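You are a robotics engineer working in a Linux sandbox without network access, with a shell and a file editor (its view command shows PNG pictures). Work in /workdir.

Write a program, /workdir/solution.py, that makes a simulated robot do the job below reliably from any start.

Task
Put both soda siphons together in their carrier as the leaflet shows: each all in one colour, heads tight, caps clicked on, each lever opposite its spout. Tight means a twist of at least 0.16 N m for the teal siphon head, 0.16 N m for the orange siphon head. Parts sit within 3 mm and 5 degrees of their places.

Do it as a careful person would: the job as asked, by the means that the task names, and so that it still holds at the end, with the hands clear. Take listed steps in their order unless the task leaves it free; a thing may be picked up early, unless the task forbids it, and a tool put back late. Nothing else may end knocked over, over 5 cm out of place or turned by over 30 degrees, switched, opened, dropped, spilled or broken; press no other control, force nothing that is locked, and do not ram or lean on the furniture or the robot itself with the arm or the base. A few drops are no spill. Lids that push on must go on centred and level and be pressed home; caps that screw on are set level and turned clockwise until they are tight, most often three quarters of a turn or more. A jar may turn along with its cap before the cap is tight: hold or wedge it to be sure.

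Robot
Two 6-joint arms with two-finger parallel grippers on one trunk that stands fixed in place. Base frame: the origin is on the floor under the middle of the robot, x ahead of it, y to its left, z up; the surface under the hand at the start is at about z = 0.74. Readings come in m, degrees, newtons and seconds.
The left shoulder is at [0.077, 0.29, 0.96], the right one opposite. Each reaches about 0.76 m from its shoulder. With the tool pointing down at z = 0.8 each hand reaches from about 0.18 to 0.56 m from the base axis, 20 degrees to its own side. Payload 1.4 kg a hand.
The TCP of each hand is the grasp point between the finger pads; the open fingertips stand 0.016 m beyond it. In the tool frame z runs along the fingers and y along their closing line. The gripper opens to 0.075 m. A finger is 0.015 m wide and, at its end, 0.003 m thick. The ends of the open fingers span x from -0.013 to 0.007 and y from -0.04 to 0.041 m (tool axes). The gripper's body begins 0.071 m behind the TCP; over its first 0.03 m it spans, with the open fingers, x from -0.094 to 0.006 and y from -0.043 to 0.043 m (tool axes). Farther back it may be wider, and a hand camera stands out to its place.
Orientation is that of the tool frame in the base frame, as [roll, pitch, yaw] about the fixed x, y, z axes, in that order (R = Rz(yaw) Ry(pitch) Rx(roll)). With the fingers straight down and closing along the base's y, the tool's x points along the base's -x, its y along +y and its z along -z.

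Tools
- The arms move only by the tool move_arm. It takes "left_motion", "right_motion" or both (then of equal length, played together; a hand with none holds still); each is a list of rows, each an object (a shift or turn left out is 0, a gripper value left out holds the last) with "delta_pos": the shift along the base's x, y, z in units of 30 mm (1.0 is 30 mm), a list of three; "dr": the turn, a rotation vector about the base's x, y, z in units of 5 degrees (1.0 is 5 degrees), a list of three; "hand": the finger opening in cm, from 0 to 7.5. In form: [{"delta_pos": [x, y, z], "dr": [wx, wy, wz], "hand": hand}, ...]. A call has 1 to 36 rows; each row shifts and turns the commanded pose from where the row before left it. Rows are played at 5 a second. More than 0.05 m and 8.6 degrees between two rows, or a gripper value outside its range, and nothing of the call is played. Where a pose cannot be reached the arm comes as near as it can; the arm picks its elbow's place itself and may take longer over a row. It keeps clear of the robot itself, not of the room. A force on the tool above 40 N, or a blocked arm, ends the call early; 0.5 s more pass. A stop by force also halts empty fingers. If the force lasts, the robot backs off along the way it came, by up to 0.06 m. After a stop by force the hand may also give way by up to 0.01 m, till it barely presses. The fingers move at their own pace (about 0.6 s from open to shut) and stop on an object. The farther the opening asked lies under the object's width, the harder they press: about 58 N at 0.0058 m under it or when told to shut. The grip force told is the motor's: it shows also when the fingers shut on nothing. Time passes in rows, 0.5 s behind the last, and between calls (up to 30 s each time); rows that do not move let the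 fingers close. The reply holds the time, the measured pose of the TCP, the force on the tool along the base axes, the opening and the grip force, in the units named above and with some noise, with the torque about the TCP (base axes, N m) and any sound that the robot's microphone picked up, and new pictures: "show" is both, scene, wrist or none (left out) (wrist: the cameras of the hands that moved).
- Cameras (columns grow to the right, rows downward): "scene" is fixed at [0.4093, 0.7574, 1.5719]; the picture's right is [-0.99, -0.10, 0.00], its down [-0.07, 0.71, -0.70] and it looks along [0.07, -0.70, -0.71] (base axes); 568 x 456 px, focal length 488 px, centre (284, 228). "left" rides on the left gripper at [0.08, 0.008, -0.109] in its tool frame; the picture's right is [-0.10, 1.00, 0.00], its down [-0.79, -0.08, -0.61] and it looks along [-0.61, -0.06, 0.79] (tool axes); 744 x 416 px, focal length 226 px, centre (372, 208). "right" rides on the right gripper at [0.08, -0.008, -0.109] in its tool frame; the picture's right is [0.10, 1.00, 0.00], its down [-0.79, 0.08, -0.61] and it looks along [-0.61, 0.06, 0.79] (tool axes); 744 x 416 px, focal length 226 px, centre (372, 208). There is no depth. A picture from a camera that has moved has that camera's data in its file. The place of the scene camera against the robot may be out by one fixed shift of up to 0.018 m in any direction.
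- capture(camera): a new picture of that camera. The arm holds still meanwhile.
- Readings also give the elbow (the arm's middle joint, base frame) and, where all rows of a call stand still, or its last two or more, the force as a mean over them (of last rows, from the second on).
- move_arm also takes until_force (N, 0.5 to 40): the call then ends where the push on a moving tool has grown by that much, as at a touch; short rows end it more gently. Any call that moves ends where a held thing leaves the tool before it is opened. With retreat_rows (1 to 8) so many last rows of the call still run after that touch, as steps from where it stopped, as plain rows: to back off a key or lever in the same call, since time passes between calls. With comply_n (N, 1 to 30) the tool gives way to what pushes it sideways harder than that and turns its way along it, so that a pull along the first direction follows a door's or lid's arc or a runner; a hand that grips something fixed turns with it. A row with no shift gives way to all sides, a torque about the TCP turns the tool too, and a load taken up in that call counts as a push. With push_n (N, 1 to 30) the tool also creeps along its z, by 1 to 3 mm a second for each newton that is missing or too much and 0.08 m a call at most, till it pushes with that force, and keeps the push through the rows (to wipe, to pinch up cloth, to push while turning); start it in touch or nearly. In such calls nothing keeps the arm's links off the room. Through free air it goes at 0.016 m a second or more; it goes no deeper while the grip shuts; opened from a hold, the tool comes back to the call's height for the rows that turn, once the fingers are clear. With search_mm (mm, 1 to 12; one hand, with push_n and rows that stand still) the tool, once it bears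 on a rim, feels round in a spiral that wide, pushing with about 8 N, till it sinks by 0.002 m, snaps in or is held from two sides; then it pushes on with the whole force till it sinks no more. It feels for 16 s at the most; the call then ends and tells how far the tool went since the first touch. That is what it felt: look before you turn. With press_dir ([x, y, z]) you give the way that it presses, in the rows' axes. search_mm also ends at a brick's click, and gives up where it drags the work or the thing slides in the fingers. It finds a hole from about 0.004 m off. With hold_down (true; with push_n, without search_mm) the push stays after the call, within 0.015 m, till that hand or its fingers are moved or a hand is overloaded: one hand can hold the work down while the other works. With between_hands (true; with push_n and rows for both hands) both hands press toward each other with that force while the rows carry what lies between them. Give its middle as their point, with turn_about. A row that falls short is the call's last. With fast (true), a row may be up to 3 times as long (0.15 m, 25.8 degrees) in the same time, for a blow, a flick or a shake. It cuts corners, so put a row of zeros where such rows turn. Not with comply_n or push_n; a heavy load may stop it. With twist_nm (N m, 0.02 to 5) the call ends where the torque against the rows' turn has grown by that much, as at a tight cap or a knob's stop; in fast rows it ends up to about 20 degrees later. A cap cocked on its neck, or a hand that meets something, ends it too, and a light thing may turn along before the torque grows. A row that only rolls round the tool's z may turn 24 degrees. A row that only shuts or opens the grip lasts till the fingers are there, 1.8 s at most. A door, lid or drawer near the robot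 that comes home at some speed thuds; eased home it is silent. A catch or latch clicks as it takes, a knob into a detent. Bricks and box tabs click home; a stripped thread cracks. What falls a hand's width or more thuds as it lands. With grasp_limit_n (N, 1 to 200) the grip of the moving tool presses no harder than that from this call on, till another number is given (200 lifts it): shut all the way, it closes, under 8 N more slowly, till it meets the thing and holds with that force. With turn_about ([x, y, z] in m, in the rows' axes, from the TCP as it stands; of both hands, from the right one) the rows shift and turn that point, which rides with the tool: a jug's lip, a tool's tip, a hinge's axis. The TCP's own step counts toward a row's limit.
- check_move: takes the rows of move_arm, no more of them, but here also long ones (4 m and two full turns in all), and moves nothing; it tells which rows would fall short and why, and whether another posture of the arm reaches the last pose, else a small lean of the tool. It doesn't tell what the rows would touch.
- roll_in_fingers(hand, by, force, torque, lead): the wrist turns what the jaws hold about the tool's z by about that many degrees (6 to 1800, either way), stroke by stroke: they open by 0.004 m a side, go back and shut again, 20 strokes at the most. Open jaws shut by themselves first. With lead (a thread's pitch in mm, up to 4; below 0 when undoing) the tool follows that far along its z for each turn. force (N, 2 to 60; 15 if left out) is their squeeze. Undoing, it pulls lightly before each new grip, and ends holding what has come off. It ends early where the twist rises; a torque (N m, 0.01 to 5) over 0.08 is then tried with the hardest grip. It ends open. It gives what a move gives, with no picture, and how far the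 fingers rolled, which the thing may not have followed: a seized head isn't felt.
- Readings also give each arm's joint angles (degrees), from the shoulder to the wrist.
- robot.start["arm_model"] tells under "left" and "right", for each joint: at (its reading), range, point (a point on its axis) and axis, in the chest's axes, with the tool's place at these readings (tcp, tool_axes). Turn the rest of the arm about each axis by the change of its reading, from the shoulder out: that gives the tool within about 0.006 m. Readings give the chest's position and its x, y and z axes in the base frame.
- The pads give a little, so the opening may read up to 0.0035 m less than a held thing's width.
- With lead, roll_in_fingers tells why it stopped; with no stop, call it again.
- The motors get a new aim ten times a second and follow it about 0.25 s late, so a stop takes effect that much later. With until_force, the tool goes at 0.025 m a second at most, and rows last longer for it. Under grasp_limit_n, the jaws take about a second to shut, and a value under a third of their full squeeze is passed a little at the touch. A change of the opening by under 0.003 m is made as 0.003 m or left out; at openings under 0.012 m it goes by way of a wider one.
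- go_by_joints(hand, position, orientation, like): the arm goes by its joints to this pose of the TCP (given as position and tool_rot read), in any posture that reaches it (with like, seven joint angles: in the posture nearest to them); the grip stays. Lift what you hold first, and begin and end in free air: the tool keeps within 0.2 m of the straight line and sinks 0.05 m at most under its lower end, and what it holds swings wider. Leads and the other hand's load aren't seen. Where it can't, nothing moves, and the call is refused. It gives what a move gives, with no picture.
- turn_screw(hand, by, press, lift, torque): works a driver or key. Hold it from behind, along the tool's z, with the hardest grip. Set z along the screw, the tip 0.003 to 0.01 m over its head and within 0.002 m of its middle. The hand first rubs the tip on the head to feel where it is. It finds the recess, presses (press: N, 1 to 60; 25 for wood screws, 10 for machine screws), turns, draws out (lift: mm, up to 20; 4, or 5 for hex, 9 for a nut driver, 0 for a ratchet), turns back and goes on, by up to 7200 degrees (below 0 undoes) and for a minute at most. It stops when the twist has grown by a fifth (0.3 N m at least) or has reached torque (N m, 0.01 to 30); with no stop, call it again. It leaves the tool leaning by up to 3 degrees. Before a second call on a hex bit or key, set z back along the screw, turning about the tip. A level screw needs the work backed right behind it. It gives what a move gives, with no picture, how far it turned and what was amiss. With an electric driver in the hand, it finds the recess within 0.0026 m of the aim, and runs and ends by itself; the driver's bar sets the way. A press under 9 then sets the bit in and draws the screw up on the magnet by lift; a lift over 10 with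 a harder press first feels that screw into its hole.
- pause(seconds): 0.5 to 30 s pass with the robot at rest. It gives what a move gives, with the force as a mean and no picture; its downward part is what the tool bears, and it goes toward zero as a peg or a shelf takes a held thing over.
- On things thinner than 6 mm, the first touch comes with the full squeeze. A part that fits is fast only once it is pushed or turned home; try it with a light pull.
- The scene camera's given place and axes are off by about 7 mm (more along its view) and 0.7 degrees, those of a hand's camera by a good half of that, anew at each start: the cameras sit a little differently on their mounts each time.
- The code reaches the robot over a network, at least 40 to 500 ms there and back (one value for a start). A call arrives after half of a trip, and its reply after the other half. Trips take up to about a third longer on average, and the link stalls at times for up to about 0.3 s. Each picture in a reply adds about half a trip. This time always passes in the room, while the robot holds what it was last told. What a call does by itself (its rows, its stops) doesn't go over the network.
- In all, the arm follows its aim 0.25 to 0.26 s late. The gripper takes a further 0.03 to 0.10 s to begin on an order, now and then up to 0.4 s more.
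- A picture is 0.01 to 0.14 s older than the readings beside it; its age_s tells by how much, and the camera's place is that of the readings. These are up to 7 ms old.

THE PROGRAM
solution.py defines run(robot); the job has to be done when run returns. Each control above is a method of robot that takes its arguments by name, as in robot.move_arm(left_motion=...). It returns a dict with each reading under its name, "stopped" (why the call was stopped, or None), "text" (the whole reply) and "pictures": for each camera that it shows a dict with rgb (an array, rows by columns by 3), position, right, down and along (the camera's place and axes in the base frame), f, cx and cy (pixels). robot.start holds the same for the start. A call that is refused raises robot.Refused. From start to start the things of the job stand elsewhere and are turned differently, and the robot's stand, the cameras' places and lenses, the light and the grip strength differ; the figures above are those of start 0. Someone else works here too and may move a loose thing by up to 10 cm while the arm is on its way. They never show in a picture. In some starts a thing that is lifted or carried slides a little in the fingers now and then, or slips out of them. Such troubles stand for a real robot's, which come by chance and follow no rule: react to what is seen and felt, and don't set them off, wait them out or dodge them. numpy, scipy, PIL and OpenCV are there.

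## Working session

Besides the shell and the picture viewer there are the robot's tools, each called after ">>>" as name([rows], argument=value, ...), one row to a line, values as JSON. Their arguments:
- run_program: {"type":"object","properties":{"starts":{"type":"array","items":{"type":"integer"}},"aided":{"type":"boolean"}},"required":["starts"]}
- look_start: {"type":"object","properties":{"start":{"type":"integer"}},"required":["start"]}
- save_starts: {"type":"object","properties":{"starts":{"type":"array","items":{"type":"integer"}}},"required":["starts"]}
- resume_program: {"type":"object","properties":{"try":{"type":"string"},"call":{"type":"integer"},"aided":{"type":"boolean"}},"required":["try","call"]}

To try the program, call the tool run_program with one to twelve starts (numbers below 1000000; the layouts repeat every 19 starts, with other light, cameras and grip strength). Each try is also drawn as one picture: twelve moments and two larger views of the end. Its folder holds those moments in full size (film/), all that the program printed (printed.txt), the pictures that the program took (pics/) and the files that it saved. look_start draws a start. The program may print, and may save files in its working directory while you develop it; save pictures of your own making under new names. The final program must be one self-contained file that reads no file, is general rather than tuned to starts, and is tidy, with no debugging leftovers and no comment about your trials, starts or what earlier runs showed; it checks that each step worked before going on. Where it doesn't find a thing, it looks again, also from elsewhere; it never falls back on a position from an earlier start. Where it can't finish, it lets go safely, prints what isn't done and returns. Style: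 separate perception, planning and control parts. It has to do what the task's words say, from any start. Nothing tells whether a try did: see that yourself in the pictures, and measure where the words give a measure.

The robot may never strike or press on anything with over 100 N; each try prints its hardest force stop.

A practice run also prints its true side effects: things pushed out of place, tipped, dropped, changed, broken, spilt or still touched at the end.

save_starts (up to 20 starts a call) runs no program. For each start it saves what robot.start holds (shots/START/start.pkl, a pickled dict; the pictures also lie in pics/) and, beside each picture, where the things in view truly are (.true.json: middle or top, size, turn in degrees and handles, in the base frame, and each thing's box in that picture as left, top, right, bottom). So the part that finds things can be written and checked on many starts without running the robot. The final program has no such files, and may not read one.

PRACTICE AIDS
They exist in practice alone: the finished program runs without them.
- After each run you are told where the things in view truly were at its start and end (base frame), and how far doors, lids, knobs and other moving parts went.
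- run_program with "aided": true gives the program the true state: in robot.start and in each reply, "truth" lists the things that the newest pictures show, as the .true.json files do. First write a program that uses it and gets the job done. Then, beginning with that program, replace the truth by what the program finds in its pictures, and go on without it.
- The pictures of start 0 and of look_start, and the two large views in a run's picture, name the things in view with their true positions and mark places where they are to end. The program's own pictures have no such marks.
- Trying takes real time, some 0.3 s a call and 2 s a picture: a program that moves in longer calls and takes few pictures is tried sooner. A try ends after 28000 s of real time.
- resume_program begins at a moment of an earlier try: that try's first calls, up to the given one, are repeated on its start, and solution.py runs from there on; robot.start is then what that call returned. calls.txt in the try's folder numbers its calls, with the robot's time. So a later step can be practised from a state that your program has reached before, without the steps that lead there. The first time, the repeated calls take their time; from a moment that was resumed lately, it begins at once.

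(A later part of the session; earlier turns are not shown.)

```bash
cd /workdir && tail -n +1 e7.py e8.py e10.py e11.py && python3 t16.py 2>&1 | cut -c1-190
```

```text
==> e7.py <==
def tell(k,hand,label=''):
    tr={t['name']:t for t in k.robot.truth}
    h,b,c=(tr.get(n) for n in('teal siphon head','teal siphon bottle','siphon carrier'))
    note('STATE',label,'rel',h and b and (h['yaw']-b['yaw'])%360,'head',h and (h['yaw'],h['tilt'],h['foot_top_z'][0]),'bottle',b and (b['centre'],b['yaw'],b['tilt']),'carrier',c and (c['centre'],c['yaw']))
def side_grasp(axis,bearing,lean,low):
    G=tool_pose((0,0,0),0,lean)@shift(MM,0,-0.009)
    z=carry(G,np.array([(FINGER_NEAR,0,16)])*MM)[0,2]
    return pose(axis)@turn('z',bearing)@shift(z=low-z)@G
def script(k):
    w=k.world;js=k.joints();j=js[6];part=j.part;hand=w.hands['left'];arm=k.arms[hand]
    lean=75*DEG;now=heading(hand.T[:2,2]);hi,lo=15*DEG,-60*DEG
    def path(a,b,low): 
        n=3+int(abs(a-b)/(5*DEG));return hand.readings_for(side_grasp(part.T[:3,3],a+(b-a)*eased(n),lean,low))
    def steady(p,**o):
        B=np.linspace(hi,lo,26);Q=hand.readings_for(side_grasp(part.T[:3,3],B,lean,0.040));out=[]
        way=np.sign(np.gradient(Q,axis=0))*(abs(np.gradient(Q,axis=0))>0.03*DEG)
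        C=[q+arm.slack+wy*(arm.leads[0]-arm.leads[1])/2+arm.yielding(-p*min(1,(i+1)/3)*UP,q) for i,(q,wy) in enumerate(zip(Q,way))]
        try:
            for s in range(5):
                r=arm.send(C[1+5*s:6+5*s],Q[1+5*s:6+5*s],**o)
                note('   F',r['left_wrist_force'],'M',r['left_wrist_torque'],'lag',(arm.command-hand.reading)/DEG)
        except Setback as e: note('stopped',e)
        arm.send([hand.reading+arm.slack],[hand.reading])
    for s,(p,grip,o) in enumerate(((0,0,{}),(0,0,dict(twist_nm=0.05)),(0,40,{}),(8,40,{}),(14,40,{}),(20,40,{}),(20,40,dict(twist_nm=0.16)),(26,50,{}))):
        arm.run(path(now,hi,0.042))
        k.look('left')
        arm.trim(side_grasp(part.T[:3,3],hi,lean,0.040 if grip else 0.043),six(MM,2*DEG))
        if grip: arm.fingers(0,grip)
        c=part.T[:3,3];note('SWING',p,grip,o)
        steady(p,**o)
        now=heading(hand.T[:2,2])
        if grip:
            part.put(about(c,turn('z',now-hi))@part.T,j.base)
            arm.fingers(0.047)
        part.loosen(six(MM,(2*DEG,2*DEG,8*DEG)));j.base.loosen(six(0.7*MM,0.2*DEG));w.carrier.loosen(w.carrier.play)
        k.look('left');tell(k,hand,f'swung {p}');note('SEEN',mmdeg(mismatch(np.eye(4),inverse(j.base.T)@part.T)))
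        mark(k,s)

==> e8.py <==
exec(open('/workdir/e7.py').read().split('def script')[0])
def script(k):
    w=k.world;js=k.joints();j=js[6];part=j.part;hand=w.hands['left'];arm=k.arms[hand]
    lean=75*DEG;now=heading(hand.T[:2,2])
    arm.trim(side_grasp(part.T[:3,3],now,lean,0.040),six(MM,2*DEG))
    arm.fingers(0,40)
    def say(r,l): note(l,'F',r['left_wrist_force'],'M',r['left_wrist_torque'],'pos',r['left_position'],r['left_tool_rot'],'lag',(arm.command-hand.reading)/DEG,mmdeg(mismatch(forward(hand.reading),forward(arm.command))))
    def still(l): say(arm.send([arm.command]*2,[hand.reading]),l)
    for p,o in ((10,{}),(12,{}),(16,{}),(20,dict(push_n=20,press_dir=[0,0,-1]))):
        rest,push=hand.reading+arm.slack,arm.yielding(-p*UP);note('PRESS',p,o)
        try:
            r=arm.send([rest+push*t for t in (*np.linspace(0,1,3+int(p/3))[1:],*[1]*10)],[hand.reading],**o);say(r,'held')
            if o:
                still('after');still('after');break
            arm.send([rest+push*t for t in np.linspace(1,0,6)[1:]],[hand.reading])
        except Setback as e: note('stopped',e)
        still('after')
    k.look('left');tell(k,hand)

==> e10.py <==
def script(k):
    w=k.world;js=k.joints();hand=w.hands['left']
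    for b,j in zip(w.bottles,js):
        s=j.seat();b.reset(s,six((MM,MM,0),0),six((0.7*MM,0.7*MM,0),0),w.carrier)
    h=w.heads[0];j=js[6];j.place=shift(z=0.145)
    h.reset(j.seat(),six(0.2*MM,(0.3*DEG,0.3*DEG,4*DEG)),Thing.FIXED,j.base)
    for t,jj in ((w.seals[0],js[2]),(w.tubes[0],js[4])): t.found=False
    k.look('left');k.rise(hand,0.05);k.look('left');truth(k,'teal siphon')
    pin=min(w.pins,key=lambda p:abs(p.T[1,3]))
    k.insert(Joint(pin,h,shift(z=0.0333),22.5,0.3))
    truth(k,'teal siphon','pin');mark(k,'pin in')
    joint=Joint(w.caps[0],h,shift(z=0.0463),19,0.3);part=joint.part
    hand=k.bring(part,joint.goals,joint.depth+0.025).hand;arm=k.arms[hand]
    k.check_sight(hand,part,joint.base)
    watched=k.call_observer(hand,joint)
    arm.glide(joint.seat()@shift(z=joint.depth+0.006)@inverse(part.T)@hand.T)
    k.look_at_joint(hand,joint,watched);mark(k,'cap above')
    joint.depth=0.0095
    arm.glide(joint.seat()@shift(z=joint.depth+0.006)@inverse(part.T)@hand.T,step=0.004)
    k.look_at_joint(hand,joint,watched);mark(k,'cap near')
    k.enter(hand,joint,watched)
    k.look_at_joint(hand,joint,watched);truth(k,'teal');mark(k,'cap entered')

==> e11.py <==
def script(k):
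    w=k.world;hand=w.hands['left'];arm=k.arms[hand];h=w.heads[0]
    joint=Joint(w.caps[0],h,shift(z=0.0463),9.5,0.3)
    arm.fingers(0,50)
    for f in (3,6,10,14,18,23):
        note('PRESS',f)
        arm.press(f)
        k.look_at_joint(hand,joint,False);truth(k,'teal','pin')
    k.look('right');mark(k,'pressed')
    k.release(hand,joint.part,h,Thing.FIXED)
    k.rise(hand,0.04);k.look_at_joint(hand,joint,True);truth(k,'teal','pin');mark(k,'released')
3 orange cap [ 0.47 -0.29  0.75] axis [0. 0. 1.] x [0.63 0.78 0.  ] carrier [0.6  0.07] leaflet [0.77 0.1 ] -6.76844788241227
  station 1 61 edges
    11.0 self left lean 52 tilt 53 bearing -30 [-28.  41.  66.  20.  -2.  -1.]
    11.0 self left lean 52 tilt 53 bearing -15 [-31.  42.  64.  22.  13.  10.]
    11.0 self right lean 52 tilt 53 bearing 30 [30. 43. 62. 22.  0.  0.]
    11.0 self right lean 60 tilt 60 bearing 30 [30. 38. 77.  5.  0.  0.]
10 teal cap [ 0.45 -0.1   0.75] axis [0. 0. 1.] x [-0.96 -0.29  0.  ] carrier [ 0.6  -0.08] leaflet [0.71 0.05] 1.7113274855239085
  station 1 61 edges
    11.0 self right lean 52 tilt 53 bearing 15 [ 30.  40.  66.  21. -12.  -9.]
    11.0 self right lean 52 tilt 53 bearing 30 [27. 39. 68. 19.  2.  2.]
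    11.0 self left lean 60 tilt 60 bearing -30 [-31.  39.  75.   6.   1.   0.]
    11.0 self right lean 60 tilt 60 bearing 30 [27. 35. 81.  3.  3.  2.]
3 orange head [ 0.78 -0.18  0.76] axis [0.63 0.78 0.  ] x [-0.73  0.59 -0.34] carrier [0.6  0.07] leaflet [0.77 0.1 ] -6.76844788241227
  station 0 0 edges
13 orange head [ 0.73 -0.19  0.76] axis [-0.98  0.19  0.  ] x [-0.18 -0.92 -0.34] carrier [ 0.6  -0.03] leaflet [0.84 0.02] -0.8096868130517055
  station 0 7 edges
    1.8 room right lean 52 tilt 49 bearing 26 [  4.  76.  44.  11.  16. -35.]
    -12.8 wood carrier right lean 45 tilt 48 bearing 8 [  9.  72.  50.   8.  -1. -28.]
    -13.2 wood carrier right lean 45 tilt 55 bearing 19 [  6.  71.  60.  -5.  11. -37.]
    -24.3 wood carrier right lean 38 tilt 53 bearing -19 [ 17.  79.  37.  15. -28. -11.]
14 orange cap [ 0.76 -0.51  0.75] axis [0. 0. 1.] x [-0.59 -0.81  0.  ] carrier [ 0.6  -0.13] leaflet [ 0.77 -0.13] 8.816004145146117
  station 0 0 edges
5 teal cap [ 0.64 -0.15  0.75] axis [0. 0. 1.] x [-0.95  0.31  0.  ] carrier [0.6  0.07] leaflet [0.71 0.18] 9.274370381250773
  station 0 17 edges
    -8.0 brown stand right lean 30 tilt 30 bearing 12 [15. 66. 53. 29. -2. -3.]
    -8.0 brown stand right lean 30 tilt 30 bearing -3 [ 17.  68.  51.  32. -10. -17.]
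    -8.0 brown stand right lean 30 tilt 30 bearing -18 [ 18.  71.  43.  40. -17. -32.]
    -9.3 brown stand right lean 45 tilt 45 bearing -33 [ 22.  66.  59.  25. -36. -46.]
8 orange head [ 0.64 -0.01  0.76] axis [-0.  1.  0.] x [-0.94 -0.   -0.34] carrier [0.6  0.17] leaflet [0.8  0.15] -12.727208951772825
  station 0 23 edges
    -1.1 room right lean 105 tilt 38 bearing 25 [  22.   68.   60.   13.    2. -108.]
    -1.1 room right lean 113 tilt 41 bearing 36 [  19.   69.   61.    9.   11. -106.]
    -6.4 orange cap right lean 120 tilt 45 bearing 45 [  17.   71.   60.    6.   19. -105.]
    -12.3 room right lean 128 tilt 49 bearing 53 [  15.   75.   58.    4.   28. -104.]
18 brass pin [ 0.71 -0.13  0.76] axis [0. 0. 1.] x [ 0.97 -0.24  0.  ] carrier [ 0.6  -0.13] leaflet [ 0.77 -0.12] -2.8723348755226734
  station 0 4 edges
    -28.4 wood carrier right lean 52 tilt 53 bearing 1 [ 18.  71.  51.   5. -13. -10.]
    -36.2 orange head right lean 52 tilt 53 bearing 16 [15. 70. 55.  2.  1.  1.]
    -36.2 teal head right lean 52 tilt 53 bearing -14 [ 20.  77.  38.  17. -27. -23.]
    -50.6 orange head right lean 52 tilt 53 bearing 31 [12. 72. 50.  6. 15. 12.]
```

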